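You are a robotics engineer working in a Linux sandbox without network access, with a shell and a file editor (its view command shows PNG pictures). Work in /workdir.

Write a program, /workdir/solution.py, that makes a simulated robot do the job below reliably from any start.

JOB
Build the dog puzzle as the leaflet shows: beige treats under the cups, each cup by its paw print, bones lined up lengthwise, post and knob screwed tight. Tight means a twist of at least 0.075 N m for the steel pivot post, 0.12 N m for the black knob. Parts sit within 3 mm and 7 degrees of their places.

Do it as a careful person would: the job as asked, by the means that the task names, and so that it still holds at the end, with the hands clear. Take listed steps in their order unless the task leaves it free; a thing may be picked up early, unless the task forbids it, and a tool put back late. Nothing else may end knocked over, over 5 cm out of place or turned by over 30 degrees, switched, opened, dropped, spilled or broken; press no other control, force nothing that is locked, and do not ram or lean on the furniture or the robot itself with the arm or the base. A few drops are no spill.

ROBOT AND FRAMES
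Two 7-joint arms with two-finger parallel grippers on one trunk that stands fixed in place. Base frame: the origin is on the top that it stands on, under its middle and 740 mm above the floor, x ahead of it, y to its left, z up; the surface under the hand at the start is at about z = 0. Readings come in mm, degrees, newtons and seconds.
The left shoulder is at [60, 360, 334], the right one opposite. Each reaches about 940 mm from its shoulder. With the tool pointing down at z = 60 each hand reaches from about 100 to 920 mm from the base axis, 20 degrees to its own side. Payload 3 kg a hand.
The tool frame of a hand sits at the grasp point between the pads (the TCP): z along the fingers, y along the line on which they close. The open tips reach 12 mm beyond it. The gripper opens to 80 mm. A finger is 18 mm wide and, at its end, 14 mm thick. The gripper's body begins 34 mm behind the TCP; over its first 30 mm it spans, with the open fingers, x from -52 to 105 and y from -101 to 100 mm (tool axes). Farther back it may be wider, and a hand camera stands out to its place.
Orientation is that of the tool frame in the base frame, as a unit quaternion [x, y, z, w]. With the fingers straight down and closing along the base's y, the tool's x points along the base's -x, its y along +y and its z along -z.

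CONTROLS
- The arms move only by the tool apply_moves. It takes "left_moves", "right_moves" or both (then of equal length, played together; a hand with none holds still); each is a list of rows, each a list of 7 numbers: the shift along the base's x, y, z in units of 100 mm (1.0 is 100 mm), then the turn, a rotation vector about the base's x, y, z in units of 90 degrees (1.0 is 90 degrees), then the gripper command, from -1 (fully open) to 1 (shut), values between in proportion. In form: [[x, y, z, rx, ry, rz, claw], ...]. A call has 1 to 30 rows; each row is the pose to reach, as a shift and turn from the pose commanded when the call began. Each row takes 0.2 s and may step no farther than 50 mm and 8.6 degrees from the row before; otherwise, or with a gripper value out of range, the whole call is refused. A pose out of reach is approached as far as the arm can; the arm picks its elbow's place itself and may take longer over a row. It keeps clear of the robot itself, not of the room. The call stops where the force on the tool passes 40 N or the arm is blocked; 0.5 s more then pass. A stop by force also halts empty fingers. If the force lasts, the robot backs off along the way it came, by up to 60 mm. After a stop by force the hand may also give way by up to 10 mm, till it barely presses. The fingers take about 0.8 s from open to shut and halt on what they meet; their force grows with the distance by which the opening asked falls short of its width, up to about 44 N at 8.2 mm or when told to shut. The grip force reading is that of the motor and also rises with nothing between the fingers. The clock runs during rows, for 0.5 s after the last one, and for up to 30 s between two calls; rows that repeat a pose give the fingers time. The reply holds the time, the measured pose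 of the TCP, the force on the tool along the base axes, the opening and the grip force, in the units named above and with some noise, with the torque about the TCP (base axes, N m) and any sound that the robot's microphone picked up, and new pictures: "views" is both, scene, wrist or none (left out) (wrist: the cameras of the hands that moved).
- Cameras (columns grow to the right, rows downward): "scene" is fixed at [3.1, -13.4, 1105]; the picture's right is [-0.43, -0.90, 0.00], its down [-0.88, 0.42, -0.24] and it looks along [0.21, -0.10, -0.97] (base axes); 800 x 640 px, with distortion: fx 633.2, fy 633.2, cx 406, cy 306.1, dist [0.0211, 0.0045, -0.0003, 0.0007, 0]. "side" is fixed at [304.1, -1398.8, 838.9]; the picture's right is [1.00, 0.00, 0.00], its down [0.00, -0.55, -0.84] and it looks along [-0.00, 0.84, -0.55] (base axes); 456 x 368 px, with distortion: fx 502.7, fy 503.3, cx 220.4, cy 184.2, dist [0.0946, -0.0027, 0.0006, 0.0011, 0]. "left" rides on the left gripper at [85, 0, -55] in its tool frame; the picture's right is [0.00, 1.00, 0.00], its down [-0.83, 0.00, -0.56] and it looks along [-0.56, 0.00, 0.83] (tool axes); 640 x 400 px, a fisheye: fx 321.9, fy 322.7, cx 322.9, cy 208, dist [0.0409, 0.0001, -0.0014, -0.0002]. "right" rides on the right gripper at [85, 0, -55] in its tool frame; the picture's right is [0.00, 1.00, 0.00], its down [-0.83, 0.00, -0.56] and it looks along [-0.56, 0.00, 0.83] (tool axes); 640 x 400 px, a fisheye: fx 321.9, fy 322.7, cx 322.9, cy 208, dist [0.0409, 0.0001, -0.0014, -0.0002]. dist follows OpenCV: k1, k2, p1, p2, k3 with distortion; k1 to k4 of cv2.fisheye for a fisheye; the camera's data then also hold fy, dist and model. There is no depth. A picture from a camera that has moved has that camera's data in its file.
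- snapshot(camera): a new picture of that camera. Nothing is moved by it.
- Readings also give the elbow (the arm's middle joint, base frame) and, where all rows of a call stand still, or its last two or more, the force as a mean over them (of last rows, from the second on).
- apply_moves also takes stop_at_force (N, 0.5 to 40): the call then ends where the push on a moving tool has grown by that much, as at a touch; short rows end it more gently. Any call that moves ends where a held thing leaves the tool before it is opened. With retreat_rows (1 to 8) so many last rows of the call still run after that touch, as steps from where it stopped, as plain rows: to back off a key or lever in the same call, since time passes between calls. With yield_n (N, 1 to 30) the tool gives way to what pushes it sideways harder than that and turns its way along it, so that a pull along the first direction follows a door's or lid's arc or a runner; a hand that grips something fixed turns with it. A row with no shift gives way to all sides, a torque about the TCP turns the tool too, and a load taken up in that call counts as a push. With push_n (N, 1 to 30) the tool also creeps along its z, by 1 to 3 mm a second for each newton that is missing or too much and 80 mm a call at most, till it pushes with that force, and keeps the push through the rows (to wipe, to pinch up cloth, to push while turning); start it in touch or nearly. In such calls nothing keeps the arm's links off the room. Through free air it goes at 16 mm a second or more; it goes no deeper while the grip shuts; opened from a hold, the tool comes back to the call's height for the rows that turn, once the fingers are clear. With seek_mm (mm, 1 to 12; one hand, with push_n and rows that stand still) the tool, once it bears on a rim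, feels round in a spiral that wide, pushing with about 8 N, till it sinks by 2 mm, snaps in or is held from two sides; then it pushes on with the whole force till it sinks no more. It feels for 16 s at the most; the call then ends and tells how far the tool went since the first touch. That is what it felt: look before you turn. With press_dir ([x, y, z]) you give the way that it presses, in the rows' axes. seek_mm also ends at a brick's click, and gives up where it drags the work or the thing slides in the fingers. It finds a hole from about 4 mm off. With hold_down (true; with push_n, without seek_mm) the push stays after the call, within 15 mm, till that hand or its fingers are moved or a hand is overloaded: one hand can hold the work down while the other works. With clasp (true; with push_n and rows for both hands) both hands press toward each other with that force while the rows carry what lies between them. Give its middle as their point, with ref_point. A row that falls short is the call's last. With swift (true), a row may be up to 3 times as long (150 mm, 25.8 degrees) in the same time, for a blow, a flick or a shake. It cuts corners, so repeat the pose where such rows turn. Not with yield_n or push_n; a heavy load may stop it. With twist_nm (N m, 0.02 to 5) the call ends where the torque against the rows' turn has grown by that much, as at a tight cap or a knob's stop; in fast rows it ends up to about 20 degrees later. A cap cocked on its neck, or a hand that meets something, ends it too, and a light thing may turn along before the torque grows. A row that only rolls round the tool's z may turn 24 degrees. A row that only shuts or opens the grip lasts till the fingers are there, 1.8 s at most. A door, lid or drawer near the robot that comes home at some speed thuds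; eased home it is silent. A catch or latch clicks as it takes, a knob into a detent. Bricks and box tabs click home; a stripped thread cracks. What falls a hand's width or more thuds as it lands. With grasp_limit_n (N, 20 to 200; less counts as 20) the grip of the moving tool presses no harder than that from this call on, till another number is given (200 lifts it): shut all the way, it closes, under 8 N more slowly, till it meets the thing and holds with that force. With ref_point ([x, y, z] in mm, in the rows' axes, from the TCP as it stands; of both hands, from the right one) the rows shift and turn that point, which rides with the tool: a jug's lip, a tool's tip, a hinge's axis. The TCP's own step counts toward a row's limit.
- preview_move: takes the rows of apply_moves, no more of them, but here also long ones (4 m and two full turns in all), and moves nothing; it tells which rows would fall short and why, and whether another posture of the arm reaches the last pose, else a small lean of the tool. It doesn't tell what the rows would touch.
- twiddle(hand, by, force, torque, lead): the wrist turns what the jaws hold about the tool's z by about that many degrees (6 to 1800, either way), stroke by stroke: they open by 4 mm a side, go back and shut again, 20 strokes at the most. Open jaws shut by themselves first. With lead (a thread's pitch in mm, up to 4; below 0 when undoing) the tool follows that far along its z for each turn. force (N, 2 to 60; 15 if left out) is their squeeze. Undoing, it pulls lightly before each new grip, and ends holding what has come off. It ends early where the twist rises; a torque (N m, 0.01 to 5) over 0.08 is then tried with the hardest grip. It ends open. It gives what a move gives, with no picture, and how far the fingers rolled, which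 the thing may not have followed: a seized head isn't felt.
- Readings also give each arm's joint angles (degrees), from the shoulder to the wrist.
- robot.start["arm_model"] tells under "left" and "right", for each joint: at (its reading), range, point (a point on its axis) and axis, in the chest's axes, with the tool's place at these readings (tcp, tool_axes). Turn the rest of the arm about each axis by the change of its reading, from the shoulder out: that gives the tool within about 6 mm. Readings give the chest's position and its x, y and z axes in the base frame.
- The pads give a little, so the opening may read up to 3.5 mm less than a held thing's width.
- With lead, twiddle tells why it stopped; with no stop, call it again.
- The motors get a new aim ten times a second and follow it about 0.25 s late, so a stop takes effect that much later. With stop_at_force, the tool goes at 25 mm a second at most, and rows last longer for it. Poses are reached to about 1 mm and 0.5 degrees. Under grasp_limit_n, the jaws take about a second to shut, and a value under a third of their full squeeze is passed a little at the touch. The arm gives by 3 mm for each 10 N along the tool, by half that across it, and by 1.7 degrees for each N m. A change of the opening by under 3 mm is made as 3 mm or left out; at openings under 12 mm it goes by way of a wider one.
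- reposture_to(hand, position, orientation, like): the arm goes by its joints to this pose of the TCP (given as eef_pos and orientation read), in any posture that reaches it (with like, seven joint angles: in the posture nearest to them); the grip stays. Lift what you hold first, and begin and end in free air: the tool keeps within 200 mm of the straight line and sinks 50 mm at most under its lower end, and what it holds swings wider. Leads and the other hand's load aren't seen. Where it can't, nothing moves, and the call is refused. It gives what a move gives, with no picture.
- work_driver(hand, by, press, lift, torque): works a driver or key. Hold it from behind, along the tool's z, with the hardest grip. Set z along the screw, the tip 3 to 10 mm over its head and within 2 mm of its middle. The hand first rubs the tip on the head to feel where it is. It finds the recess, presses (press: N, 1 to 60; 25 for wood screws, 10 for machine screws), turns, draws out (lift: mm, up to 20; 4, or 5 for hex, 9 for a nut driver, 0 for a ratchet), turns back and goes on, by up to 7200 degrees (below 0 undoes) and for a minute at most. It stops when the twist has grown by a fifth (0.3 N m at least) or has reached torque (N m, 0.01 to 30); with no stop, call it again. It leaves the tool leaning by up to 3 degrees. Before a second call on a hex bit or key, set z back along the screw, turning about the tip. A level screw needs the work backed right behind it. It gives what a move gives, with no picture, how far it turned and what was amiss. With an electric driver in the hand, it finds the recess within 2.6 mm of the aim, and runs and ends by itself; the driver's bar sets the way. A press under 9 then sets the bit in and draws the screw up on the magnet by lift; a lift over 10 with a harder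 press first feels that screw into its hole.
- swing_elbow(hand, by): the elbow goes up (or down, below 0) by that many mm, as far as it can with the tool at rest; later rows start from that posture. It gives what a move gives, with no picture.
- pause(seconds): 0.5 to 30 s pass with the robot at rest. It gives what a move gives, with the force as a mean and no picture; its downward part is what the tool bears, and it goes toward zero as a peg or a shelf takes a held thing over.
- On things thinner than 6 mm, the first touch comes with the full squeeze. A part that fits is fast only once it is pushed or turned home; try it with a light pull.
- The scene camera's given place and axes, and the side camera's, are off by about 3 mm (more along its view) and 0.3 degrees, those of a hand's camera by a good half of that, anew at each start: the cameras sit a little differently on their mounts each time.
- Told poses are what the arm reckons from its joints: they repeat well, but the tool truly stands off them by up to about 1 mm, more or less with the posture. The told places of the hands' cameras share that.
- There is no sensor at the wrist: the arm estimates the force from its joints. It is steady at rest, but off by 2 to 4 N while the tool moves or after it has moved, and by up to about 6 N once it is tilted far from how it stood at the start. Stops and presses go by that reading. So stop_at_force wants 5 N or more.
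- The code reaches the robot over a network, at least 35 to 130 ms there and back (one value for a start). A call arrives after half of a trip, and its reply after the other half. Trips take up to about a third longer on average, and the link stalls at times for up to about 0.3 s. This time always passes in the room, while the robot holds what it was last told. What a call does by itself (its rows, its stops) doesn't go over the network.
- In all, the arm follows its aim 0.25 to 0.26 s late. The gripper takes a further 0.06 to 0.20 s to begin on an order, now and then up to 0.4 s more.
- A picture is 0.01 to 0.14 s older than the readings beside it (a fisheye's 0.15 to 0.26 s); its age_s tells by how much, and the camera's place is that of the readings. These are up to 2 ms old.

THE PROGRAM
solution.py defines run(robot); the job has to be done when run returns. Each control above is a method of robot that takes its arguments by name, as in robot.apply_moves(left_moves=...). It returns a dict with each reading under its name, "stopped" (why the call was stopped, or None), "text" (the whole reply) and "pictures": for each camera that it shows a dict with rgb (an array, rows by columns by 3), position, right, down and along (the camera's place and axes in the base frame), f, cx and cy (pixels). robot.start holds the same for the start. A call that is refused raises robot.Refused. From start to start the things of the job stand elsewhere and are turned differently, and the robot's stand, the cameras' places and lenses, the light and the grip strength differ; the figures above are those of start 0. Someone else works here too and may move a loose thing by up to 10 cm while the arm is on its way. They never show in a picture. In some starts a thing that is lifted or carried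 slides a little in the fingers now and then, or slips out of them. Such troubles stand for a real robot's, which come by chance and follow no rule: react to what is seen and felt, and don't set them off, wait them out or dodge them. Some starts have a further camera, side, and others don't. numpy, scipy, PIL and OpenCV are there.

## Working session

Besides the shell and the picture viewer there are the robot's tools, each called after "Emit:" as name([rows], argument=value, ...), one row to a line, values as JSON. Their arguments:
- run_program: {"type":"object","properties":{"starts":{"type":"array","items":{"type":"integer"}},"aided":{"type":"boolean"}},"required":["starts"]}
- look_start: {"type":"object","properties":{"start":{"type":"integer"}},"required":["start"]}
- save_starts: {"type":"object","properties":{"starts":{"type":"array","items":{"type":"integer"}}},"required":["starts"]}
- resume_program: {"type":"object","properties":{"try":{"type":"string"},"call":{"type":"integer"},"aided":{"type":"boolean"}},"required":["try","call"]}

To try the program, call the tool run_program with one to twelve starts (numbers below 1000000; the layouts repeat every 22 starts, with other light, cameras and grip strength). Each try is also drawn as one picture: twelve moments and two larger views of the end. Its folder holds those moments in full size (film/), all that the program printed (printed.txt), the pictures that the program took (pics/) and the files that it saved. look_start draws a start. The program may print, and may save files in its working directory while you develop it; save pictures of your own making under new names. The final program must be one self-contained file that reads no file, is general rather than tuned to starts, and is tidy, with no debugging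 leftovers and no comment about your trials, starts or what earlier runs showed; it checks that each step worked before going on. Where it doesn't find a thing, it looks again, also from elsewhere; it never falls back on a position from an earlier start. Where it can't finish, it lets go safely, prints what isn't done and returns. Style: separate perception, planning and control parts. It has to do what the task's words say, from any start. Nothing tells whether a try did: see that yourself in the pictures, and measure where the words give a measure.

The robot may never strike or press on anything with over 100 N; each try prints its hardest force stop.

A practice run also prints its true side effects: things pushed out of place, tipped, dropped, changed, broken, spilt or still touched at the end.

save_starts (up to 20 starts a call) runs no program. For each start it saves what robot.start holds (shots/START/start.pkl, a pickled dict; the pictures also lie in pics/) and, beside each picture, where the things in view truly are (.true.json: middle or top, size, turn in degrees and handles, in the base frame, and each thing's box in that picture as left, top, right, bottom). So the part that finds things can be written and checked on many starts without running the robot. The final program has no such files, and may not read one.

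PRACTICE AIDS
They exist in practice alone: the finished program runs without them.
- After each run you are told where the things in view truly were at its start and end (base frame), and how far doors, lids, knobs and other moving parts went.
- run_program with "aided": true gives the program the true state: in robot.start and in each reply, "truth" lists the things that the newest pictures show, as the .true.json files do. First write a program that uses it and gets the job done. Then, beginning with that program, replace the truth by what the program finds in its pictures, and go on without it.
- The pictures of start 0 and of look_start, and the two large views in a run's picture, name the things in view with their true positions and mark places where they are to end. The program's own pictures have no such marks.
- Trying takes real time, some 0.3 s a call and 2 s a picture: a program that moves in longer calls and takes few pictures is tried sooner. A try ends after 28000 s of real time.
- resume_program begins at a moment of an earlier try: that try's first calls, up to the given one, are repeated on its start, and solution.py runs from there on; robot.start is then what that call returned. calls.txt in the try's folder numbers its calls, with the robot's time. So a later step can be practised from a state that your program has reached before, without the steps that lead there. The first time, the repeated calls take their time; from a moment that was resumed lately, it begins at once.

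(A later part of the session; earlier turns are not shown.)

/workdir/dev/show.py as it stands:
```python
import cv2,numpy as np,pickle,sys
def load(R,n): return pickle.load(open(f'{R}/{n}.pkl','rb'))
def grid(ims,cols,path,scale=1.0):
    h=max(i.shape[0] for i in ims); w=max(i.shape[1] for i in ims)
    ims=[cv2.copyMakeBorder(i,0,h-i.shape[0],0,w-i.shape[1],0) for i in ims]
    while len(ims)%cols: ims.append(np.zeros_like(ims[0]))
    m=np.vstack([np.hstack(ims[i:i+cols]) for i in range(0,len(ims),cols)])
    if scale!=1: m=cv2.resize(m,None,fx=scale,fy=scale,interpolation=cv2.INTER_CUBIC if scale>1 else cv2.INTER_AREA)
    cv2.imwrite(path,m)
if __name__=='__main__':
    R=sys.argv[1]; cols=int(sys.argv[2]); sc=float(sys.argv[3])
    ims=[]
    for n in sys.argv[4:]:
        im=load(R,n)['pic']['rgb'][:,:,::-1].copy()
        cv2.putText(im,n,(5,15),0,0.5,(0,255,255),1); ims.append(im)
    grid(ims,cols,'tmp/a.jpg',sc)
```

```bash
cd /workdir && cat src/b_see.py
```

```text
# =============================================================================
# Perception
# =============================================================================

TABLE_CHROMA = np.array([-0.13, -0.22])     # of the blue table in white light
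TABLE_AREA = np.array([(-40.0, -800.0), (740.0, 800.0)])
OPPONENT = np.array([[1 / 3, 1 / 3, 1 / 3], [0.707, -0.707, 0], [0.408, 0.408, -0.816]], np.float32).T
NO_MOUNT_ERROR = np.zeros(6)


def sample(image, pixels):
    """The image's values at these (column, row) places; 0 outside it."""
    flat = np.asarray(pixels, np.float32).reshape(-1, 2)
    rows = -(-len(flat) // 1024)
    grid = np.resize(flat, (max(rows, 1), 1024, 2))
    values = cv2.remap(image, grid, None, cv2.INTER_LINEAR)
    return values.reshape(-1, *image.shape[2:])[:len(flat)].reshape(*np.shape(pixels)[:-1], *image.shape[2:])


def within(values, limits, softness):
    """1 inside the limits, falling softly to 0 outside them."""
    return np.clip(np.minimum(values - limits[0], limits[1] - values) / softness + 0.5, 0, 1)


class View:
    """One picture: its lens, its colours, and which of its pixels are free of the robot."""

    def __init__(self, picture, mount=NO_MOUNT_ERROR, cast=None):
        self.told = np.eye(4)
        self.told[:3, :3] = Rotation.from_matrix(
            np.array([picture["right"], picture["down"], picture["along"]]).T).as_matrix()
        self.told[:3, 3] = picture["position"]
        self.remount(mount)
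        self.focal = np.array([picture["f"], picture.get("fy", picture["f"])])
        self.middle = np.array([picture["cx"], picture["cy"]])
        self.bend = np.asarray(picture.get("dist", np.zeros(5)), float)
        self.fisheye = picture.get("model") == "fisheye"
        rgb = np.asarray(picture["rgb"], np.float32)
        self.sharp = cv2.GaussianBlur(rgb, (0, 0), 0.7) @ OPPONENT
        self.logs = np.log(cv2.GaussianBlur(rgb, (0, 0), 1.0) + 6) @ OPPONENT
        self.grain = np.median(self.contrast(self.sharp[::4, 2:], self.sharp[::4, :-2]))
        self.free = np.zeros(rgb.shape[:2], np.uint8)
        self.free[3:-3, 3:-3] = 1
        self.cast = cast
        self._colours = None

    def remount(self, mount):
        """Correct the camera's told place by a shift and a turn in its own axes."""
        self.mount = np.array(mount, float)
        self.pose = self.told @ frame(mount[:3], mount[3:])
        self.eye = origin(self.pose)

    def project(self, points):
        local = (points - self.eye) @ self.pose[:3, :3]
        radial = length(local[..., :2]) + 1e-9
        if self.fisheye:
            angle = np.arctan2(radial, local[..., 2])
            spread = angle * np.polyval([*self.bend[::-1], 1], angle ** 2)
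        else:
            slope = radial / np.maximum(local[..., 2], 1)
            spread = slope * np.polyval([self.bend[1], self.bend[0], 1], np.minimum(slope ** 2, 2))
        return local[..., :2] * (spread / radial)[..., None] * self.focal + self.middle

    def scale(self, points):
        """Pixels to a millimetre at these points."""
        return self.focal[0] / length(points - self.eye)

    def cover(self, points):
        """Rule out the pixels within the outline of these points."""
        ahead = points[(points - self.eye) @ self.pose[:3, 2] > 1]
        if len(ahead) > 2:
            cv2.fillConvexPoly(self.free, cv2.convexHull(np.rint(self.project(ahead)).astype(np.int32)), 0)

    def without(self, solids):
        """This view with the pixels behind these sets of points ruled out."""
        view = copy.copy(self)
        view.free = self.free.copy()
        for points in solids:
            view.cover(points)
        return view

    def cover_balls(self, middles, radii):
        for middle, radius in zip(middles, radii):
            if (middle - self.eye) @ self.pose[:3, 2] > radius:
                pixel = np.rint(self.project(middle)).astype(int)
                cv2.circle(self.free, tuple(pixel.tolist()), int(1.1 * radius * self.scale(middle)) + 2, 0, -1)

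    def shows(self, points):
        return sample(self.free.astype(np.float32), self.project(points)) > 0.99

    @staticmethod
    def contrast(one, other):
        return length((one - other) * (1, 1.3, 1.3)) / ((one[..., 0] + other[..., 0]) / 2 + 20)

    def find_cast(self):
        """The camera's colour cast, told from the table, which fills most of a view from high up."""
        spots = lifted(lattice(np.arange(150, 500, 8), np.arange(-400, 400, 8)), 0)
        chroma = sample(self.logs, self.project(spots[self.shows(spots)]))[:, 1:]
        bluish = chroma[chroma[:, 1] < np.percentile(chroma[:, 1], 60)]
        return np.median(bluish, 0) - TABLE_CHROMA

    @property
    def colours(self):
        """Hue, saturation and brightness over that of the table near by, and how like the table each pixel is."""
        if self._colours is None:
            if self.cast is None:
                self.cast = self.find_cast()
            chroma = (self.logs[..., 1:] - self.cast).astype(np.float32)
            table = within(length(chroma - TABLE_CHROMA), (-1, 0.14), 0.06).astype(np.float32) * self.free
            small = cv2.resize(np.dstack([table * self.logs[..., 0], table]), None, fx=0.25, fy=0.25,
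                               interpolation=cv2.INTER_AREA)
            sums = (cv2.GaussianBlur(small, (0, 0), 6) + 0.02 * cv2.GaussianBlur(small, (0, 0), 25)
                    + 1e-4 * small.mean((0, 1)) + 1e-8 * np.float32([self.logs[..., 0].mean() - 0.3, 1]))
            ground = cv2.resize(sums[..., 0] / sums[..., 1], table.shape[::-1])
            hue = np.degrees(np.arctan2(chroma[..., 1], chroma[..., 0])) % 360
            self._colours = hue, length(chroma), self.logs[..., 0] - ground, table
        return self._colours

    def likeness(self, tint):
        """For each pixel, how well it agrees with a tint, from 0 to 1."""
        hue, saturation, light, _ = self.colours
        like = within(saturation, (tint.saturation[0] or -1, tint.saturation[1]), 0.08) * within(light, tint.light, 0.25)
        return like * within(hue, tint.hue, 8) if tint.hue != (0, 360) else like

    def plan(self, image, area, z, cell):
        """The image laid out on a level plane (x down the rows), and where that plane is in sight."""
        xs, ys = (np.arange(low, high, cell) for low, high in area.T)
        pixels = self.project(lifted(lattice(xs, ys), z)).reshape(len(xs), len(ys), 2)
        seen = sample(self.free.astype(np.float32), pixels) > 0.99
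        return sample(image.astype(np.float32), pixels) * seen, seen

    def find_edges(self, lines, reach):
        """Look across each line element for the nearest strong edge: its pixel, normal, offset and strength."""
        pixels = self.project(lines[:, :3])
        normals = unit(self.project(lines[:, :3] + 0.1 * lines[:, 3:]) - pixels)[:, ::-1] * (1, -1)
        span = np.ceil(np.clip(reach * np.median(self.scale(lines[:, :3])), 2, 24))
        steps = np.arange(-span - 1.5, span + 1.6, 0.5)
        strip = sample(self.sharp, pixels[:, None] + steps[:, None] * normals[:, None])
        slope, steps = self.contrast(strip[:, 4:], strip[:, :-4]), steps[2:-2]
        peaks = (slope[:, 1:-1] >= slope[:, :-2]) & (slope[:, 1:-1] >= slope[:, 2:])
        merit = slope[:, 1:-1] * peaks * np.exp(-0.5 * (steps[1:-1] / span) ** 2)
        best = merit.argmax(1) + 1
        before, peak, after = (slope[np.arange(len(lines)), best + k] for k in (-1, 0, 1))
        offsets = steps[best] + np.clip(0.25 * (before - after) / np.minimum(before - 2 * peak + after, -1e-9), -1, 1)
        return pixels + offsets[:, None] * normals, normals, offsets, merit.max(1) / max(self.grain, 0.012)

    def visible_edges(self, shape, pose):
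        """The edges of a shape that this view can show, in the shape's own axes, and their share of all."""
        lines = shape.edges(carry(inverse(pose), self.eye))
        shown = self.shows(carry(pose, lines[:, :3]))
        return lines[shown], shown.mean()


@dataclass
class Fit:
    pose: np.ndarray
    support: float      # the share of the edges in view that the picture bears out
    shown: float        # the share of the edges that is in view


def placed_lines(pose, lines):
    return np.c_[carry(pose, lines[:, :3]), lines[:, 3:] @ pose[:3, :3].T]


def align(views, shape, guess, slack, reaches=(3, 2, 1, 1), mount_slack=NO_MOUNT_ERROR):
    """Move a shape till its edges lie on those in the pictures.

    The slack says how far off the guess may be, along and about the shape's own
    axes.  With a mount slack, the views' common mounting error is solved for too.
    """
    sigma = np.r_[slack, mount_slack].astype(float)
    loose = np.flatnonzero(sigma)
    state, mounts = np.zeros(12), [view.mount for view in views]

    def settle(values):
        if np.any(mount_slack):
            for view, mount in zip(views, mounts):
                view.remount(mount + values[6:])
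        return guess @ frame(values[:3], values[3:6])

    def misses(values):
        pose = settle(values)
        return np.concatenate([((view.project(carry(pose, points)) - found) * normals).sum(1)
                               for view, points, found, normals in matches])

    for reach in reaches:
        pose, matches, trust = settle(state), [], []
        for view in views:
            lines, _ = view.visible_edges(shape, pose)
            if len(lines) > 5:
                found, normals, _, strength = view.find_edges(placed_lines(pose, lines), reach)
                matches.append((view, lines[:, :3], found, normals))
                trust.append(np.clip((strength - 1.5) / 6, 0, 1))
        if not matches:
            return Fit(guess, 0.0, 0.0)
        for _ in range(4):
            miss = misses(state)
            slopes = np.stack([(misses(state + 0.01 * np.eye(12)[k]) - miss) / 0.01 for k in loose], 1)
            weights = np.concatenate(trust) / (1 + (miss / max(0.6, 0.3 * reach)) ** 2)
            normal = slopes.T @ (slopes * weights[:, None]) + np.diag(sigma[loose] ** -2)
            state[loose] -= np.linalg.solve(normal, slopes.T @ (weights * miss) + state[loose] / sigma[loose] ** 2)
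    return check_fit(views, shape, settle(state))


def check_fit(views, shape, pose):
    """How well the pictures bear out a shape at this pose."""
    agreeing, shares = [np.zeros(0)], []
    for view in views:
        lines, share = view.visible_edges(shape, pose)
        shares.append(share)
        if len(lines) > 5:
            lines = placed_lines(pose, lines)
            _, _, offsets, strength = view.find_edges(lines, 1)
            agreeing.append((strength > 3) & (abs(offsets) < np.maximum(1.0, 0.6 * view.scale(lines[:, :3]))))
    agreeing = np.concatenate(agreeing)
    return Fit(pose, agreeing.sum() / max(len(agreeing), 12), float(np.mean(shares)))


def spot(view, kind, area=TABLE_AREA, foot=0.0, most=3):
    """Poses in the area at which a patch of the kind's colour has the kind's outline, the best first."""
    shape = kind.shape
    cell = 1.5 if shape.radius < 40 else 3.0
    area = area + np.array([[-1], [1]]) * (shape.radius + 10)
    like, seen = view.plan(view.likeness(kind.tint), area, foot + shape.level, cell)
    stride = int(np.ceil(shape.radius / 12 / cell))
    seeds = np.argwhere(cv2.GaussianBlur(like, (0, 0), 8 / cell)[::stride, ::stride] > 0.15) * stride * cell + area[0]
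    layers = np.dstack([like, seen.astype(np.float32)])

    def merits(guesses):
        turn = np.exp(1j * np.radians(guesses[:, 2:]))
        means = []
        for points in (shape.face, shape.halo):
            spots = turn * (points @ (1, 1j)) + ((guesses[:, :2] - area[0]) @ (1, 1j))[:, None]
            means.append(sample(layers, np.stack([spots.imag, spots.real], -1) / cell).mean(1).T)
        (face, face_seen), (halo, halo_seen) = means
        return face / np.maximum(face_seen, 0.75) - (halo + 0.3 * (1 - halo_seen))

    if not len(seeds):
        return []
    yaws = np.arange(0, shape.period, 10) if shape.period else [0]
    guesses = np.vstack([lifted(seeds, yaw) for yaw in yaws])
    scores = np.concatenate([merits(chunk) for chunk in np.array_split(guesses, 1 + len(guesses) // 2000)])
    nudges = lattice((-1, 0, 1), (-1, 0, 1), (-1, 0, 1) if shape.period else (0,))
    found = []
    while len(found) < most and scores.max() > 0.2:
        best = guesses[scores.argmax()]
        for step in (3, 3, 2, 1, 1):
            trials = best + step * nudges
            best = trials[merits(trials).argmax()]
        found.append(Part(kind, upright((best[0], best[1], foot), best[2]), merits(best[None])[0]))
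        scores[scores.argmax()] = 0
        scores[length(guesses[:, :2] - best[:2]) < 1.5 * shape.radius] = 0
    return found


def hollow(view, part):
    """Whether the middle of a round part's top is clearly darker than the ring round it."""
    middle, ring = (sample(view.logs, view.project(carry(part.pose, lifted(circle(radius), part.kind.shape.height))))
                    for radius in (2.5, 8.7))
    return ring[:, 0].mean() - middle[:, 0].mean() > 0.3


def sight(view, kind, area=TABLE_AREA, foot=0.0):
    """The parts of a kind in this view, found by their colour and borne out by their edges."""
    shape, parts = kind.shape, []
    slack = (5, 5, 2, 0.3, 0.3, 5) if kind is BOARD else (5, 5, 0, 0, 0, 5 if shape.period else 0)
    for part in spot(view, kind, area, foot, kind.count + 1):
        fit = align([view], shape, part.pose, slack, (12, 8, 5, 3, 1) if kind is BOARD else (3, 2, 1))
        part = Part(kind, upright((*origin(fit.pose)[:2], foot), yaw_of(fit.pose)), part.score * fit.support)
        if part.score > 0.25 and (shape.period or kind in CUPS or hollow(view, part) == bool(shape.bore)):
            parts.append(part)
    return sorted(parts, key=lambda part: -part.score)


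def around(pose, reach):
    return origin(pose)[:2] + np.array([[-reach], [reach]])


def overlap(part, other):
    """Whether two sightings claim the same place."""
    return any(a.kind.shape.depth(carry(inverse(a.pose), origin(b.pose))[None])[0] > -5
               for a, b in ((part, other), (other, part)))


def calibrate(views, board):
    """Solve for a hand camera's mounting error from views of the board at several turns of the wrist."""
    slack, mount_slack = (5, 5, 0.3, 0.3, 0.3, 3), (2, 2, 3, 0.3, 0.3, 0.3)
    pose = align(views, BARE_BOARD, board, slack, (8, 5, 3), mount_slack).pose
    pose = max((pose, pose @ upright((0, 0, 0), 180)), key=lambda pose: check_fit(views, PRINTED_BOARD, pose).support)
    return align(views, PRINTED_BOARD, pose, slack, (2, 1, 1), mount_slack)


def read_paws(views, board):
    """The cups in the order of the wells, as the colours of the paw prints beside the wells tell."""
    gaps = np.zeros((len(PAWS), len(CUPS)))
    for view, (k, paw) in itertools.product(views, enumerate(PAWS)):
        pad = carry(board, lifted(circle(2.5, 8, paw + PAW_PAD), BOARD_TOP))
        if view.shows(pad).all():
            hue = np.median(sample(view.colours[0].astype(np.float32), view.project(pad)))
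            gaps[k] += [abs(wrapped(hue - np.mean(cup.tint.hue))) for cup in CUPS]
    order = min(itertools.permutations(range(len(CUPS))), key=lambda order: gaps[range(len(PAWS)), order].sum())
    return [CUPS[k] for k in order]


def find_surroundings(views, board):
    """The table's left edge, and points on the leaflet, which leans back from where the table is lost from sight."""
    cell, area = 5.0, np.array([(150.0, -950.0), (780.0, 950.0)])
    xs, ys = (np.arange(low, high, cell) for low, high in area.T)
    table, seen = np.max([view.plan(view.colours[3], area, 0, cell) for view in views], 0)
    bare = (table > 0.5) | (seen == 0) & (xs > 450)[:, None]
    bare = cv2.morphologyEx(bare.astype(np.uint8), cv2.MORPH_OPEN, np.ones((4, 4)))
    corners = (carry(board, lifted(BARE_BOARD.outline, 0))[:, :2] - area[0]) / cell
    cv2.fillConvexPoly(bare, np.rint(corners[:, ::-1]).astype(np.int32), 1)
    bare = cv2.morphologyEx(bare, cv2.MORPH_CLOSE, np.ones((21, 21))) > 0
    across = np.flatnonzero(bare[xs < 450].mean(0) > 0.5)
    bare[xs < 450] = True
    foot = np.array([(xs[np.argmin(bare[:, k])] - cell, ys[k]) for k in across[::2] if not bare[xs < 680, k].all()])
    lean = np.tan(np.radians(28))
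    leaflet = [lifted(foot.reshape(-1, 2) + (z * lean, 0), z) for z in np.arange(0, 275, 15)]
    return ys[across[-1]], np.vstack(leaflet)


class World:
    """What is known of the table: the board, the loose parts, the fitted parts and the things round them."""

    def __init__(self, board, left_edge, leaflet):
        self.board = Part(BOARD, board)
        self.left_edge, self.leaflet = left_edge, leaflet
        self.loose, self.fitted = [], []
        self.post_in_block = True

    def move_board(self, pose):
        pose = upright((*origin(pose)[:2], 0), yaw_of(pose))
        for part in self.fitted:
            part.pose = pose @ inverse(self.board.pose) @ part.pose
        self.board.pose = pose

    def standing_posts(self):
        return [Part(POST, raised(part.pose, POST_IN_BLOCK))
                for part in self.loose if part.kind is BLOCK and self.post_in_block]

    def parts(self):
        return [self.board, *self.fitted, *self.loose, *self.standing_posts()]

    def best(self, kind):
        """The most convincing loose parts of a kind, as many as there can be."""
        if kind is POST:
            return [Part(POST, raised(block.pose, POST_IN_BLOCK)) for block in self.best(BLOCK)]
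        return sorted((part for part in self.loose if part.kind is kind), key=lambda part: -part.score)[:kind.count]

    def forget(self, part):
        self.loose = [other for other in self.loose if other is not part]

    def observe(self, view, area=TABLE_AREA):
        """Bring the loose parts in an area up to date with a view."""
        table = view.colours[3]
        view = view.without([self.leaflet, self.board.skin, *(part.skin for part in self.fitted)])
        seen = []
        for part in sorted((part for kind in LOOSE_KINDS for part in sight(view, kind, area)), key=lambda p: -p.score):
            if not any(overlap(part, other) for other in seen):
                seen.append(part)
        for old in list(self.loose):
            face = carry(old.pose, lifted(old.kind.shape.face, old.kind.shape.level))
            rivals = [new for new in seen if overlap(old, new)]
            gone = view.shows(face).mean() > 0.7 and sample(table, view.project(face)).mean() > 0.6
            if gone or any(new.score > (0.6 if new.kind is old.kind else 0.9) * old.score for new in rivals):
                self.forget(old)
            else:
                seen = [new for new in seen if new not in rivals]
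        self.loose += seen
```

```bash
cd /workdir && cat src/c_kin.py src/d_plan.py
```

```text
# =============================================================================
# Planning
# =============================================================================


def tool_poses(places, yaws, pitches):
    """Tool poses, in bulk.  At pitch 0 the fingers point down; above 0 the hand leans to its camera's side."""
    places = np.atleast_2d(places)
    angles = np.stack(np.broadcast_arrays(yaws, 180 - np.asarray(pitches), places[:, 0])[:2], 1)
    poses = np.tile(np.eye(4), (len(angles), 1, 1))
    poses[:, :3, :3] = Rotation.from_euler("ZY", angles, degrees=True).as_matrix()
    poses[:, :3, 3] = places
    return poses


def tool_pose(place, yaw=0.0, pitch=0.0):
    return tool_poses(place, yaw, pitch)[0]


def heading(tools):
    return np.degrees(np.arctan2(-tools[..., 0, 1], tools[..., 1, 1]))


def pitch_of(tool):
    return np.degrees(np.arctan2(-tool[2, 0], -tool[2, 2]))


def tip_drop(pitch):
    """How far the finger tips reach below the TCP."""
    return 12 * np.cos(np.radians(pitch)) + 9 * abs(np.sin(np.radians(pitch)))


def hand_boxes(opening):
    """The hand as boxes in tool axes, each (low, high); y counts to both sides.  The first two are the fingers."""
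    half = opening / 2
    return np.array([[(-10, half, -10), (10, half + 14, 12)],
                     [(-11, half, -38), (11, half + 27, -10)],
                     [(-23, -102, -105), (23, 102, -37)],       # the body
                     [(-53, -22, -110), (-20, 22, -47)],        # the box on its back
                     [(63, -24, -95), (107, 24, -33)],          # the camera
                     [(20, -24, -110), (70, 24, -84)],          # its bracket
                     [(-48, -48, -200), (48, 48, -105)]], float)


def corners(box):
    return lattice(*box.T)


def robot_stand(shoulders):
    """Points on the robot's fixed parts: the arms' bases and the camera pole."""
    solids = [lifted(circle(52), z) for z in (0, 22, 45)] + [lifted(circle(30, 16), z) for z in range(45, 500, 20)]
    solids.append(lattice(np.arange(-30, 73, 17), np.arange(-32, 33, 16), (65, 85, 105)))
    for x, y, _ in shoulders:
        solids += [lifted(circle(76, 40, (x, y)), z) for z in range(0, 280, 20)]
        solids.append(lattice(np.arange(-154, 21, 14.5), (-94, 94), (0, 20, 40)) + (x, y, 0))
    return np.vstack(solids)


class Kinematics:
    """One arm's joints, from the robot's own model.  All methods take many postures at once."""

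    def __init__(self, start, side):
        model = start["arm_model"][side]
        chest = frame(start["chest position"])
        chest[:3, :3] = np.array(start["chest axes"]).T
        self.at = np.array(model["at"], float)
        self.low, self.high = np.array(model["range"], float).T
        self.points = carry(chest, model["point"])
        self.axes = unit(np.array(model["axis"]) @ chest[:3, :3].T)
        self.tool = frame(start[side + "_eef_pos"], Rotation.from_quat(start[side + "_orientation"]).as_rotvec(degrees=True))
        self.shoulder = self.points[0]
        self.cross = np.cross(np.eye(3)[None], self.axes[:, None])

    def chain(self, joints):
        """The tool's poses, and the points and axes of the joints."""
        angles = np.radians(joints - self.at)[..., None, None]
        turns = np.eye(3) + np.sin(angles) * self.cross + (1 - np.cos(angles)) * (self.cross @ self.cross)
        turn, shift = np.tile(np.eye(3), (len(joints), 1, 1)), np.zeros((len(joints), 3))
        points, axes = np.zeros((2, len(joints), 7, 3))
        for k in range(7):
            points[:, k], axes[:, k] = turn @ self.points[k] + shift, turn @ self.axes[k]
            turn = turn @ turns[:, k]
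            shift = points[:, k] - turn @ self.points[k]
        links = np.tile(np.eye(4), (len(joints), 1, 1))
        links[:, :3, :3], links[:, :3, 3] = turn, shift
        return links @ self.tool, points, axes

    def errors(self, joints, goals):
        """What the tool lacks of its goals (in m and rad), and how the joints act on that."""
        tools, points, axes = self.chain(joints)
        turn = Rotation.from_matrix(goals[:, :3, :3] @ tools[:, :3, :3].transpose(0, 2, 1)).as_rotvec()
        slopes = np.concatenate([np.cross(axes, origin(tools)[:, None] - points) / 1000, axes], 2)
        return np.c_[(origin(goals) - origin(tools)) / 1000, turn], slopes.transpose(0, 2, 1)

    def solve(self, goals):
        """The postures that reach these poses with the elbow straight up, and the room left to their joints."""
        reach = origin(goals) - 200 * goals[:, :3, 2] - self.shoulder
        joints = np.tile([0.0, 10, 0, 120, 0, 50, 0], (len(goals), 1))
        joints[:, 0] = np.degrees(np.arctan2(reach[:, 1], reach[:, 0])) * self.axes[0, 2]
        tools, _, axes = self.chain(joints)
        joints[:, 6] += wrapped(heading(goals) - heading(tools)) * np.sign(axes[:, 6, 2])
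        middle = (self.low[6] + self.high[6]) / 2
        for _ in range(16):
            error, slopes = self.errors(joints, goals)
            slopes[:, :, 2] = 0
            joints += self.least_motion(slopes, error)
        joints[:, 6] = middle + wrapped(joints[:, 6] - middle)
        return joints, np.where(length(error) < 2e-3, self.leeway(joints), -np.inf)

    def track(self, joints, way):
        """The postures along a way, as the controller takes them: with the least motion.  None if it can't."""
        postures = [np.array(joints, float)]
        for pose in way:
            joints = postures[-1][None]
            for _ in range(5):
                error, slopes = self.errors(joints, pose[None])
                joints = joints + self.least_motion(slopes, error)
                if length(error[0]) < 0.01:
                    break
            if length(error[0]) > 0.01 or self.leeway(joints)[0] < min(2, self.leeway(postures[0]) - 0.5):
                return None
            postures.append(joints[0])
        return np.array(postures)

    @staticmethod
    def least_motion(slopes, error):
        back = slopes.transpose(0, 2, 1)
        step = np.degrees(back @ np.linalg.solve(slopes @ back + 1e-5 * np.eye(6), error[..., None]))[..., 0]
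        return step / np.maximum(abs(step).max(1, keepdims=True) / 25, 1)

    def leeway(self, joints):
        """Degrees to the nearest joint limit or singular posture: the elbow stretched, or four axes upright at once."""
        low = np.maximum(self.low, [-180, -180, -180, 34, -180, -180, -360])
        return np.minimum(np.minimum(joints - low, self.high - joints).min(-1), length(joints[..., [1, 5]]) / 1.5)

    def balls(self, joints):
        """Balls that enclose the arm from shoulder to flange, for each posture, and their radii."""
        tools, points, _ = self.chain(np.atleast_2d(joints))
        spine = [points[:, 0], points[:, 2], points[:, 3], points[:, 4], points[:, 6] - 90 * tools[:, :3, 2], points[:, 6]]
        radii = [100, 72, 90, 75, 60, 52]
        shares = np.arange(0, 1, 0.2)
        middles = [a + share * (b - a) for a, b in zip(spine, spine[1:]) for share in shares] + spine[-1:]
        return np.stack(middles, 1), np.interp(np.arange(len(middles)) * 0.2, range(len(radii)), radii)


PITCHES = (0, -8, 8, -16, 16, -24, 23, -31, -38)
YAWS = np.arange(0, 360, 15.0)
HOVER = 75.0            # of the hand over its work, when it looks
WALL_GAP = 80.0         # the arms stay within this of the table's left edge
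PARKED = {"left": tool_pose((400, 330, 600)), "right": tool_pose((400, -330, 600))}


class Obstacles:
    """What the hand and the arm must keep clear of."""

    def __init__(self, world, stand, ignoring=()):
        parts = [part for part in world.parts() if not any(
            part.kind is other.kind and apart(part.pose, other.pose) < 15 for other in ignoring)]
        self.points = np.vstack([stand, world.leaflet, *(part.skin for part in parts)]).astype(np.float32)
        self.leaflet = world.leaflet[::5]
        self.wall = world.left_edge + WALL_GAP

    def room(self, tools, opening, load=None):
        """The least gap round the hand, and round a load (points in tool axes), at each of these poses.

        What lies lower than the finger tips doesn't count against the fingers.
        """
        boxes = hand_boxes(opening)
        spread = np.vstack([corners(box) for box in boxes[2:]])
        if load is not None:
            boxes = np.vstack([boxes, [[load.min(0), load.max(0)]]])
        middles, halves = boxes.mean(1).astype(np.float32), (np.diff(boxes, axis=1)[:, 0] / 2).astype(np.float32)
        gaps = []
        for tool in tools:
            near = self.points[abs(self.points - carry(tool, (0, 0, -70))).max(1) < 175]
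            local = ((near - origin(tool)) @ tool[:3, :3]).astype(np.float32)
            local[:, 1] = abs(local[:, 1])
            beyond = abs(local[:, None] - middles) - halves
            gap = length(np.maximum(beyond, 0)) + np.minimum(beyond.max(-1), 0)
            gap[near[:, 2] < tool[2, 3] - tip_drop(pitch_of(tool)) - 0.5, :2] = np.inf
            outer = carry(tool, spread)
            gaps.append(min(gap.min(initial=60), outer[:, 2].min(), self.wall - outer[:, 1].max()))
        return np.array(gaps)

    def arm_room(self, kinematics, postures):
        """The least gap between the arm and the wall, the table or the leaflet, for each posture."""
        middles, radii = kinematics.balls(postures)
        gaps = np.minimum(self.wall - middles[..., 1], middles[..., 2] - 55) - radii
        if len(self.leaflet):
            gaps[:, 12::3] = np.minimum(gaps[:, 12::3], length(middles[:, 12::3, None] - self.leaflet).min(-1) - radii[12::3])
        return gaps.min(1)


def shortage(value, wanted, least):
    """A cost that grows from 0 at the wanted value to 10 at the least one, and forbids what is below."""
    return np.where(value < least, np.inf, 10 * np.clip((wanted - value) / (wanted - least), 0, 1) ** 2)


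@dataclass
class Station:
    """Where a part is to be taken or set down, told by the part's pose there."""
    kind: Kind
    pose: np.ndarray
    gap: float = 7.0        # between the part and each open finger

    @property
    def opening(self):
        return self.kind.grip_width + 2 * self.gap

    def tools(self, pitch):
        """The poses in which the tool can hold the part here."""
        yaws = yaw_of(self.pose) + np.array([0.0, 180.0]) if self.kind.shape.period else YAWS
        return tool_poses(carry(self.pose, self.kind.tip_height * UP) + tip_drop(pitch) * UP, yaws, pitch)

    def options(self, arm, pitch, obstacles):
        """The tool poses that the arm can take here: (cost, pose, posture above it), the cheapest first."""
        tools = self.tools(pitch)
        postures, leeway = arm.kinematics.solve(np.vstack([tools, raised(tools, HOVER)]))
        costs = shortage(leeway, 15, 3).reshape(2, -1).max(0)
        reachable = np.flatnonzero(costs < np.inf)
        if len(reachable):
            high = postures[len(tools) + reachable]
            costs[reachable] += (2 * shortage(obstacles.room(tools[reachable], self.opening), 18, 3)
                                 + shortage(obstacles.arm_room(arm.kinematics, high), 30, 0))
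        return [(costs[k], tools[k], postures[len(tools) + k]) for k in np.argsort(costs) if costs[k] < np.inf]


@dataclass
class Transfer:
    """A way for one arm to bring a part from one station to another."""
    cost: float
    arm: "Arm"
    grasp: np.ndarray
    release: np.ndarray


def list_transfers(arms, source, target, obstacles, lean_cost=0.25):
    """The transfers between two stations that the arms' reach and the obstacles allow, the cheapest first."""
    transfers = []
    for pitch, arm in itertools.product(PITCHES, arms):
        base = lean_cost * abs(pitch) + (2 if arm.parked else 0)
        if sum(transfer.cost < base for transfer in transfers) >= 12:
            continue
        picks = source.options(arm, pitch, obstacles)
        places = target.options(arm, pitch, obstacles) if picks else []
        for pick_cost, grasp, posture in picks if places else []:
            ends = [Transfer(base + pick_cost + place_cost + (abs(posture[6] - arm.joints[6]) + abs(end[6] - posture[6])) / 80,
                             arm, grasp, release) for place_cost, release, end in places]
            transfers += sorted(ends, key=lambda transfer: transfer.cost)[::3][:3]
    return sorted(transfers, key=lambda transfer: transfer.cost)


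def plan_route(kinematics, joints, start, goal, obstacles, opening, load=None):
    """A way up, across and down from one pose to another: its poses, and the posture at its end.  None if none is clear."""
    first = np.r_[origin(start), heading(start), pitch_of(start)]
    last = np.r_[origin(goal), first[3] + wrapped(heading(goal) - first[3]), pitch_of(goal)]
    ends = kinematics.solve(goal[None])[0][0]
    wrist_sign = np.sign(kinematics.chain(joints[None])[2][0, 6, 2])
    swing = ((ends[0] - joints[0] - joints[2]) * kinematics.axes[0, 2] + (ends[6] - joints[6]) * wrist_sign)
    last[3] += 360 * np.round((swing - (last[3] - first[3])) / 360)
    lower, upper = sorted((first[2], last[2]))
    for extra, detour in itertools.product((0, 40, 90, 160, 240), (0, 70, 150)):
        height = max(min(upper, max(lower, 260)) + extra, lower)
        tops = [np.r_[end[:2], max(height, end[2]), end[3:]] for end in (first, last)]
        hub = np.array([370, np.clip((first[1] + last[1]) / 2, -150, 150)])
        vias = [top + np.r_[unit(hub - top[:2]) * min(detour, length(hub - top[:2])), 0, 0, 0] for top in tops]
        count = int(abs(last[3] - first[3]) / 45) + 2
        marks = np.array([tops[0], *np.linspace(*vias, count), tops[1]])
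        across = list(tool_poses(marks[:, :3], marks[:, 3], marks[:, 4]))
        gaps = obstacles.room([across[0], *stepped(across[0], across, 25, 15)], opening, load)
        if gaps.min() < min(22, obstacles.room(np.array([raised(across[0], 60), raised(across[-1], 60)]), opening).min() - 1):
            continue
        route = pruned(start, [*across, goal])
        postures = kinematics.track(joints, stepped(start, route, 30, 10))
        if postures is not None and obstacles.arm_room(kinematics, postures).min() > min(0, obstacles.arm_room(kinematics, joints)[0] - 1):
            return route, postures[-1]
    return None


def pruned(start, poses):
    """The poses without those that hardly differ from the one before; the last one stays."""
    kept = [start]
    for pose in poses[:-1]:
        if max(map(length, motion(kept[-1], pose))) > 3 and max(map(length, motion(pose, poses[-1]))) > 3:
            kept.append(pose)
    return kept[1:] + poses[-1:]


def staging_stations(kind, source, world, arms, obstacles):
    """Free places on the table where one arm can set a part down for either arm to take up, the handiest first."""
    spots = lattice(np.arange(170, 520, 25), origin(world.board.pose)[1] + np.arange(-450, 451, 25))
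    low = obstacles.points[obstacles.points[:, 2] < 110, :2]
    stations = []
    for yaw in (0, 45, 90, 135) if kind.shape.period else (0,):
        outline = carry(upright((0, 0, 0), yaw), lifted(kind.shape.outline[::6], 0))[:, :2]
        for spot in spots:
            near = low[abs(low - spot).max(1) < kind.shape.radius + 45]
            gap = length(near[:, None] - spot - np.vstack([outline, (0, 0)])).min(initial=45)
            if gap > 25 and BARE_BOARD.depth(carry(inverse(world.board.pose), [(*spot, 0)]))[0] < 0:
                strain = sum(((length(spot - arm.kinematics.shoulder[:2]) - 520) / 120) ** 2 for arm in arms)
                cost = strain + (45 - gap) / 5 + length(spot - origin(source.pose)[:2]) / 300
                stations.append((cost, Station(kind, upright((*spot, 0), yaw))))
    return [station for _, station in sorted(stations, key=lambda pair: pair[0])]
```

```bash
cd /workdir && cat src/e_control.py dev/harness.py dev/replay.py
```

```text
# =============================================================================
# Control
# =============================================================================

FULL_OPENING = 80.0


class Setback(Exception):
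    """A step didn't work; it may be tried again."""


class Dropped(Setback):
    """The part left the fingers."""


class Body:
    """The robot as a whole: its last readings, its two arms, and the calls that move them."""

    def __init__(self, robot):
        self.robot, self.readings = robot, robot.start
        self.arms = [Arm(self, side) for side in ("left", "right")]
        self.stand = robot_stand([arm.kinematics.shoulder for arm in self.arms])

    def call(self, control, **arguments):
        try:
            self.readings = getattr(self.robot, control)(**arguments)
        except self.robot.Refused as refusal:
            raise Setback(f"{control} was refused: {refusal}") from refusal
        return self.readings

    def play(self, ways, look=False, **guards):
        """Run the arms through these poses, a row to each.  Returns why that was stopped, or None."""
        count = max(map(len, ways.values()))
        ways = {arm: way + way[-1:] * (count - len(way) + 2 * look) for arm, way in ways.items()}
        while True:
            size = min(arm.rows_in_reach(way) for arm, way in ways.items())
            final = size == len(next(iter(ways.values())))
            moves = {arm.side + "_moves": arm.rows(way[:size]) for arm, way in ways.items()}
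            stopped = self.call("apply_moves", **moves, **guards, views="wrist" if look and final else "none")["stopped"]
            short = [arm for arm, way in ways.items() if not arm.arrived(way[size - 1], stopped or "push_n" in guards)]
            if stopped and "left the tool" in stopped:
                raise Dropped("the part slipped out of the fingers")
            if short and not stopped and "push_n" not in guards:
                stopped = "the arm fell short"
            if stopped or final:
                return stopped
            ways = {arm: way[size:] for arm, way in ways.items()}

    def view(self, picture, mount=NO_MOUNT_ERROR, cast=None, riding=None):
        """A picture as a view, with the robot itself ruled out."""
        view = View(picture, mount, cast)
        pole = lifted(np.zeros((30, 2)), 0) + np.outer(np.arange(30) * 30, UP)
        view.cover_balls(pole, [55, 55, 60, 70, 50] + [35] * 25)
        for arm in self.arms:
            view.cover_balls(np.linspace(arm.kinematics.shoulder * (1, 1, 0.1), arm.kinematics.shoulder, 9), [72] * 9)
            middles, radii = arm.kinematics.balls(arm.joints)
            boxes = hand_boxes(arm.width)
            if arm is riding:
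                view.cover_balls(middles[0, :10], radii[:10])
                slices = [np.array([(-23, y, -50), (23, y + 34, -36)]) for y in np.arange(-102, 102, 34)]
                boxes = [*boxes[:2], *(boxes[:2] * (1, -1, 1)), *slices]
            else:
                view.cover_balls(middles[0], radii)
                boxes = [*boxes, *(boxes[:2] * (1, -1, 1))]
            for box in boxes:
                view.cover(carry(arm.pose, corners(box)))
        return view


class Arm:
    """One arm with its hand and its camera."""

    def __init__(self, body, side):
        self.body, self.side = body, side
        self.kinematics = Kinematics(body.readings, side)
        self.aim = self.pose
        self.opening = FULL_OPENING
        self.mount, self.cast = NO_MOUNT_ERROR, None

    def reading(self, name):
        return self.body.readings[f"{self.side}_{name}"]

    @property
    def pose(self):
        return frame(self.reading("eef_pos"), Rotation.from_quat(self.reading("orientation")).as_rotvec(degrees=True))

    @property
    def joints(self):
        return np.array(self.reading("joint angles"), float)

    @property
    def width(self):
        return self.reading("gripper_width")

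    @property
    def parked(self):
        return length(origin(self.aim) - origin(PARKED[self.side])) < 30

    def rows(self, way):
        claw = 1 - 2 * self.opening / FULL_OPENING
        return [np.r_[shift / 100, turn / 90, claw].tolist() for shift, turn in (motion(self.aim, pose) for pose in way)]

    def rows_in_reach(self, way):
        """How many of these poses fit into one call."""
        turns = [length(motion(self.aim, pose)[1]) for pose in way[:30]]
        return next((k for k, turn in enumerate(turns) if turn > 165), len(turns))

    def arrived(self, aim, interrupted):
        """Keep track of the commanded pose, which the rows count from, and tell whether the tool got there."""
        there = max(map(length, motion(aim, self.pose))) < 4
        self.aim = between(aim, self.pose, 0.4) if there and not interrupted else self.pose
        return there

    def way(self, poses, step=45.0):
        """The rows for a path, which rests for one row at each sharp corner."""
        way, before = [], self.aim
        for pose, after in zip(poses, [*poses[1:], poses[-1]]):
            way += stepped(before, [pose], step, 8.0)
            come, go = origin(pose) - origin(before), origin(after) - origin(pose)
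            if min(length(come), length(go)) > 3 and unit(come) @ unit(go) < 0.5:
                way.append(pose)
            before = pose
        return way

    def go(self, *poses, step=45.0, look=False):
        """Move through free air; with look, return the view from there."""
        stopped = self.body.play({self: self.way(poses, step)}, look)
        if stopped:
            raise Setback(f"the {self.side} arm was stopped: {stopped}")
        return self.last_view() if look else None

    def feel(self, pose, step=2.0, force=6.0):
        """Move slowly and stop at a touch.  Returns whether something was touched."""
        return bool(self.body.play({self: self.way([pose], step)}, stop_at_force=force))

    def seek(self, reach, force):
        """Press down and feel round for a hole."""
        self.body.play({self: [self.aim] * 3}, push_n=force, seek_mm=reach, press_dir=[0, 0, -1])

    def set_fingers(self, opening, force=None):
        self.opening = opening
        self.body.play({self: [self.aim] * 2}, **({"grasp_limit_n": force} if force else {}))

    def last_view(self):
        view = self.body.view(self.body.readings["pictures"][self.side], self.mount, self.cast, self)
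        self.cast = view.cast = view.find_cast() if self.cast is None else self.cast
        return view

    def look(self):
        self.body.play({self: [self.aim]}, look=True)
        return self.last_view()

    def first_shortfall(self, poses):
        """The index of the first pose that the robot's own preview says is out of reach, or None."""
        try:
            text = self.body.robot.preview_move(**{self.side + "_moves": self.rows(poses[:30])})["text"]
        except self.body.robot.Refused:
            return None
        row = re.search(r"fall short: rows? (\d+)", text)
        return int(row.group(1)) - 1 if row else None

    def tidy_posture(self):
        """The elbow wanders from move to move; put it back upright, without moving the tool."""
        (neat,), (leeway,) = self.kinematics.solve(self.aim[None])
        if leeway > 1 and abs(neat - self.joints).max() > 15:
            self.body.call("reposture_to", hand=self.side, position=origin(self.aim).tolist(),
                           orientation=Rotation.from_matrix(self.aim[:3, :3]).as_quat().tolist(), like=neat.tolist())
            self.arrived(self.aim, False)

    def twiddle(self, by, torque):
        """Screw what is between the fingers downward.  Returns whether it came tight, and how far it was turned."""
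        reply = self.body.call("twiddle", hand=self.side, by=by, force=20, torque=torque, lead=THREAD_PITCH)
        self.aim, self.opening = self.pose, self.width
        return "rose to the torque" in (reply["stopped"] or "") + reply["text"]




# ---------------- dev harness (not part of the final program) ----------------
import pickle as _pickle, time as _time, traceback as _tb
_LOG = []; _REC = []; _STATE = {'n': 0, 't': 0}
def _fmt(v):
    if isinstance(v, (np.ndarray, list, tuple)):
        try: return '[' + ' '.join(f'{float(x):.1f}' for x in np.ravel(v)) + ']'
        except Exception: return str(v)
    if isinstance(v, (float, np.floating)): return f'{v:.2f}'
    return str(v)
def note(*a):
    _LOG.append(f"#{_STATE['n']} t{_STATE['t']:.0f} " + ' '.join(_fmt(v) for v in a))
class _Rec:
    def __init__(s, r): s._r = r; s.start = r.start; s.Refused = r.Refused; _REC.append(('start', None, s._slim(r.start)))
    def _slim(s, rep):
        d = dict(rep); d['pictures'] = {c: {k: v for k, v in p.items() if k != 'rgb'} for c, p in (rep.get('pictures') or {}).items()}
        return d
    def __getattr__(s, name):
        f = getattr(s._r, name)
        def g(**kw):
            _STATE['n'] += 1
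            try: rep = f(**kw)
            except s.Refused as e:
                _REC.append((name, kw, str(e))); note('REFUSED', name, str(e)[:200]); raise
            _STATE['t'] = rep.get('time_s', _STATE['t']); _REC.append((name, kw, s._slim(rep)))
            if name == 'preview_move' and 'every row' not in rep['text']: note('   pv:', rep['text'][:230])
            if name == 'apply_moves' and rep.get('stopped') and 'stop_at_force' not in kw: note('   stopped:', rep['stopped'])
            return rep
        return g
_run = run
def run(robot):
    t0 = _time.time(); c0 = _time.process_time()
    import builtins
    def _print(*a): note('PRINT', *a); builtins.print(*a)
    globals()['print'] = _print
    try: _run(_Rec(robot))
    except Exception:
        note('CRASH', _tb.format_exc()); builtins.print('CRASH', _tb.format_exc()[-400:])
    note('END real', _time.time() - t0, 'cpu', _time.process_time() - c0)
    open('log.txt', 'w').write('\n'.join(_LOG) + '\n'); _pickle.dump(_REC, open('rec.pkl', 'wb'))
"""Offline access to a try: rec(R)[n] = (name, kwargs, reply) of call n; view(R,n,side) builds a View."""
import sys,glob,pickle,os,re; sys.path.insert(0,'/workdir/dev'); sys.path.insert(0,'/workdir')
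import numpy as np, cv2
src=open('/workdir/tmp/core.py').read()
def note(*a): print(*[np.round(v,2) if isinstance(v,(np.ndarray,float)) else v for v in a])
exec(src)
from show import grid
np.set_printoptions(precision=2,suppress=True,linewidth=190)
class Try:
    def __init__(s,R):
        s.R=glob.glob(f'/workdir/runs/{R}*')[0]; s.rec=pickle.load(open(s.R+'/rec.pkl','rb')); s.log=open(s.R+'/log.txt').read().split('\n')
        s.files={}; cnt={}
        fs={c:sorted(glob.glob(f'{s.R}/pics/*_{c}.png'),key=lambda f:int(os.path.basename(f).split('_')[0])) for c in('left','right','scene','side')}
        for n,(name,kw,rep) in enumerate(s.rec):
            if isinstance(rep,dict):
                for c in rep.get('pictures',{}):
                    k=cnt.get(c,0); cnt[c]=k+1
                    if k<len(fs[c]): s.files[n,c]=fs[c][k]
        s.mount={}; s.cast={}
        for l in s.log:
            m=re.search(r'calib (\w+) \[([^\]]*)\]',l)
            if m: s.mount[m[1]]=np.array(m[2].split(),float)
    def reply(s,n):
        rep=dict(s.rec[n][2]); rep['pictures']={c:dict(p,rgb=cv2.imread(s.files[n,c])[:,:,::-1].copy()) for c,p in rep.get('pictures',{}).items()}
        return rep
    def robot(s):
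        class Rb: start=s.rec[0][2]; Refused=KeyError
        return Rb
    def body(s,n):
        b=Body(s.robot()); b.readings=s.reply(n)
        for a in b.arms: a.aim=a.pose; a.mount=s.mount.get(a.side,NO_MOUNT_ERROR)
        return b
    def arm(s,n,side=None):
        b=s.body(n); side=side or [c for c in b.readings['pictures'] if c in('left','right')][0]
        a=b.arms[side=='right']
        if side not in s.cast:
            k=min(k for k,c in s.files if c==side and k>0); a0=s.body(k).arms[side=='right']; s.cast[side]=a0.last_view().cast
        a.cast=s.cast[side]; return a
    def view(s,n,side=None):
        a=s.arm(n,side); v=a.last_view(); v.rgb=a.body.readings['pictures'][a.side]['rgb']; return v
    def truth(s,n,name=''):
        return [t for t in s.rec[n][2].get('truth',[]) if name in t['name']]
    def calls(s,pat): return [int(l.split()[0][1:]) for l in s.log if re.search(pat,l) and l.startswith('#')]
def crop(v,pts,size=400,m=12,marks=None,mask=False):
    uv=v.project(pts); uv=np.clip(uv,0,(639,399))
    lo=np.maximum(uv.min(0).astype(int)-m,0); hi=uv.max(0).astype(int)+m
    S=size/max(hi-lo); rgb=v.rgb.astype(np.float32)
    if mask: rgb=rgb*(0.6+0.4*v.free[...,None])
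    im=cv2.resize(rgb[lo[1]:hi[1],lo[0]:hi[0],::-1],None,fx=S,fy=S,interpolation=cv2.INTER_CUBIC)
    im=np.clip(im*min(3,235/np.percentile(im,99.5)),0,255).astype(np.uint8)
    for k,mk in enumerate(marks or []):
        for p in (v.project(mk)-lo+.5)*S-.5: cv2.circle(im,(int(round(p[0])),int(round(p[1]))),1,[(255,0,255),(0,255,0),(255,255,0)][k],-1)
    return im
def edges_of(v,shape,pose): return carry(pose,v.visible_edges(shape,pose)[0][:,:3])
def full(v,mask=True): return (v.rgb[:,:,::-1]*((0.55+0.45*v.free[...,None]) if mask else 1)).astype(np.uint8)
```

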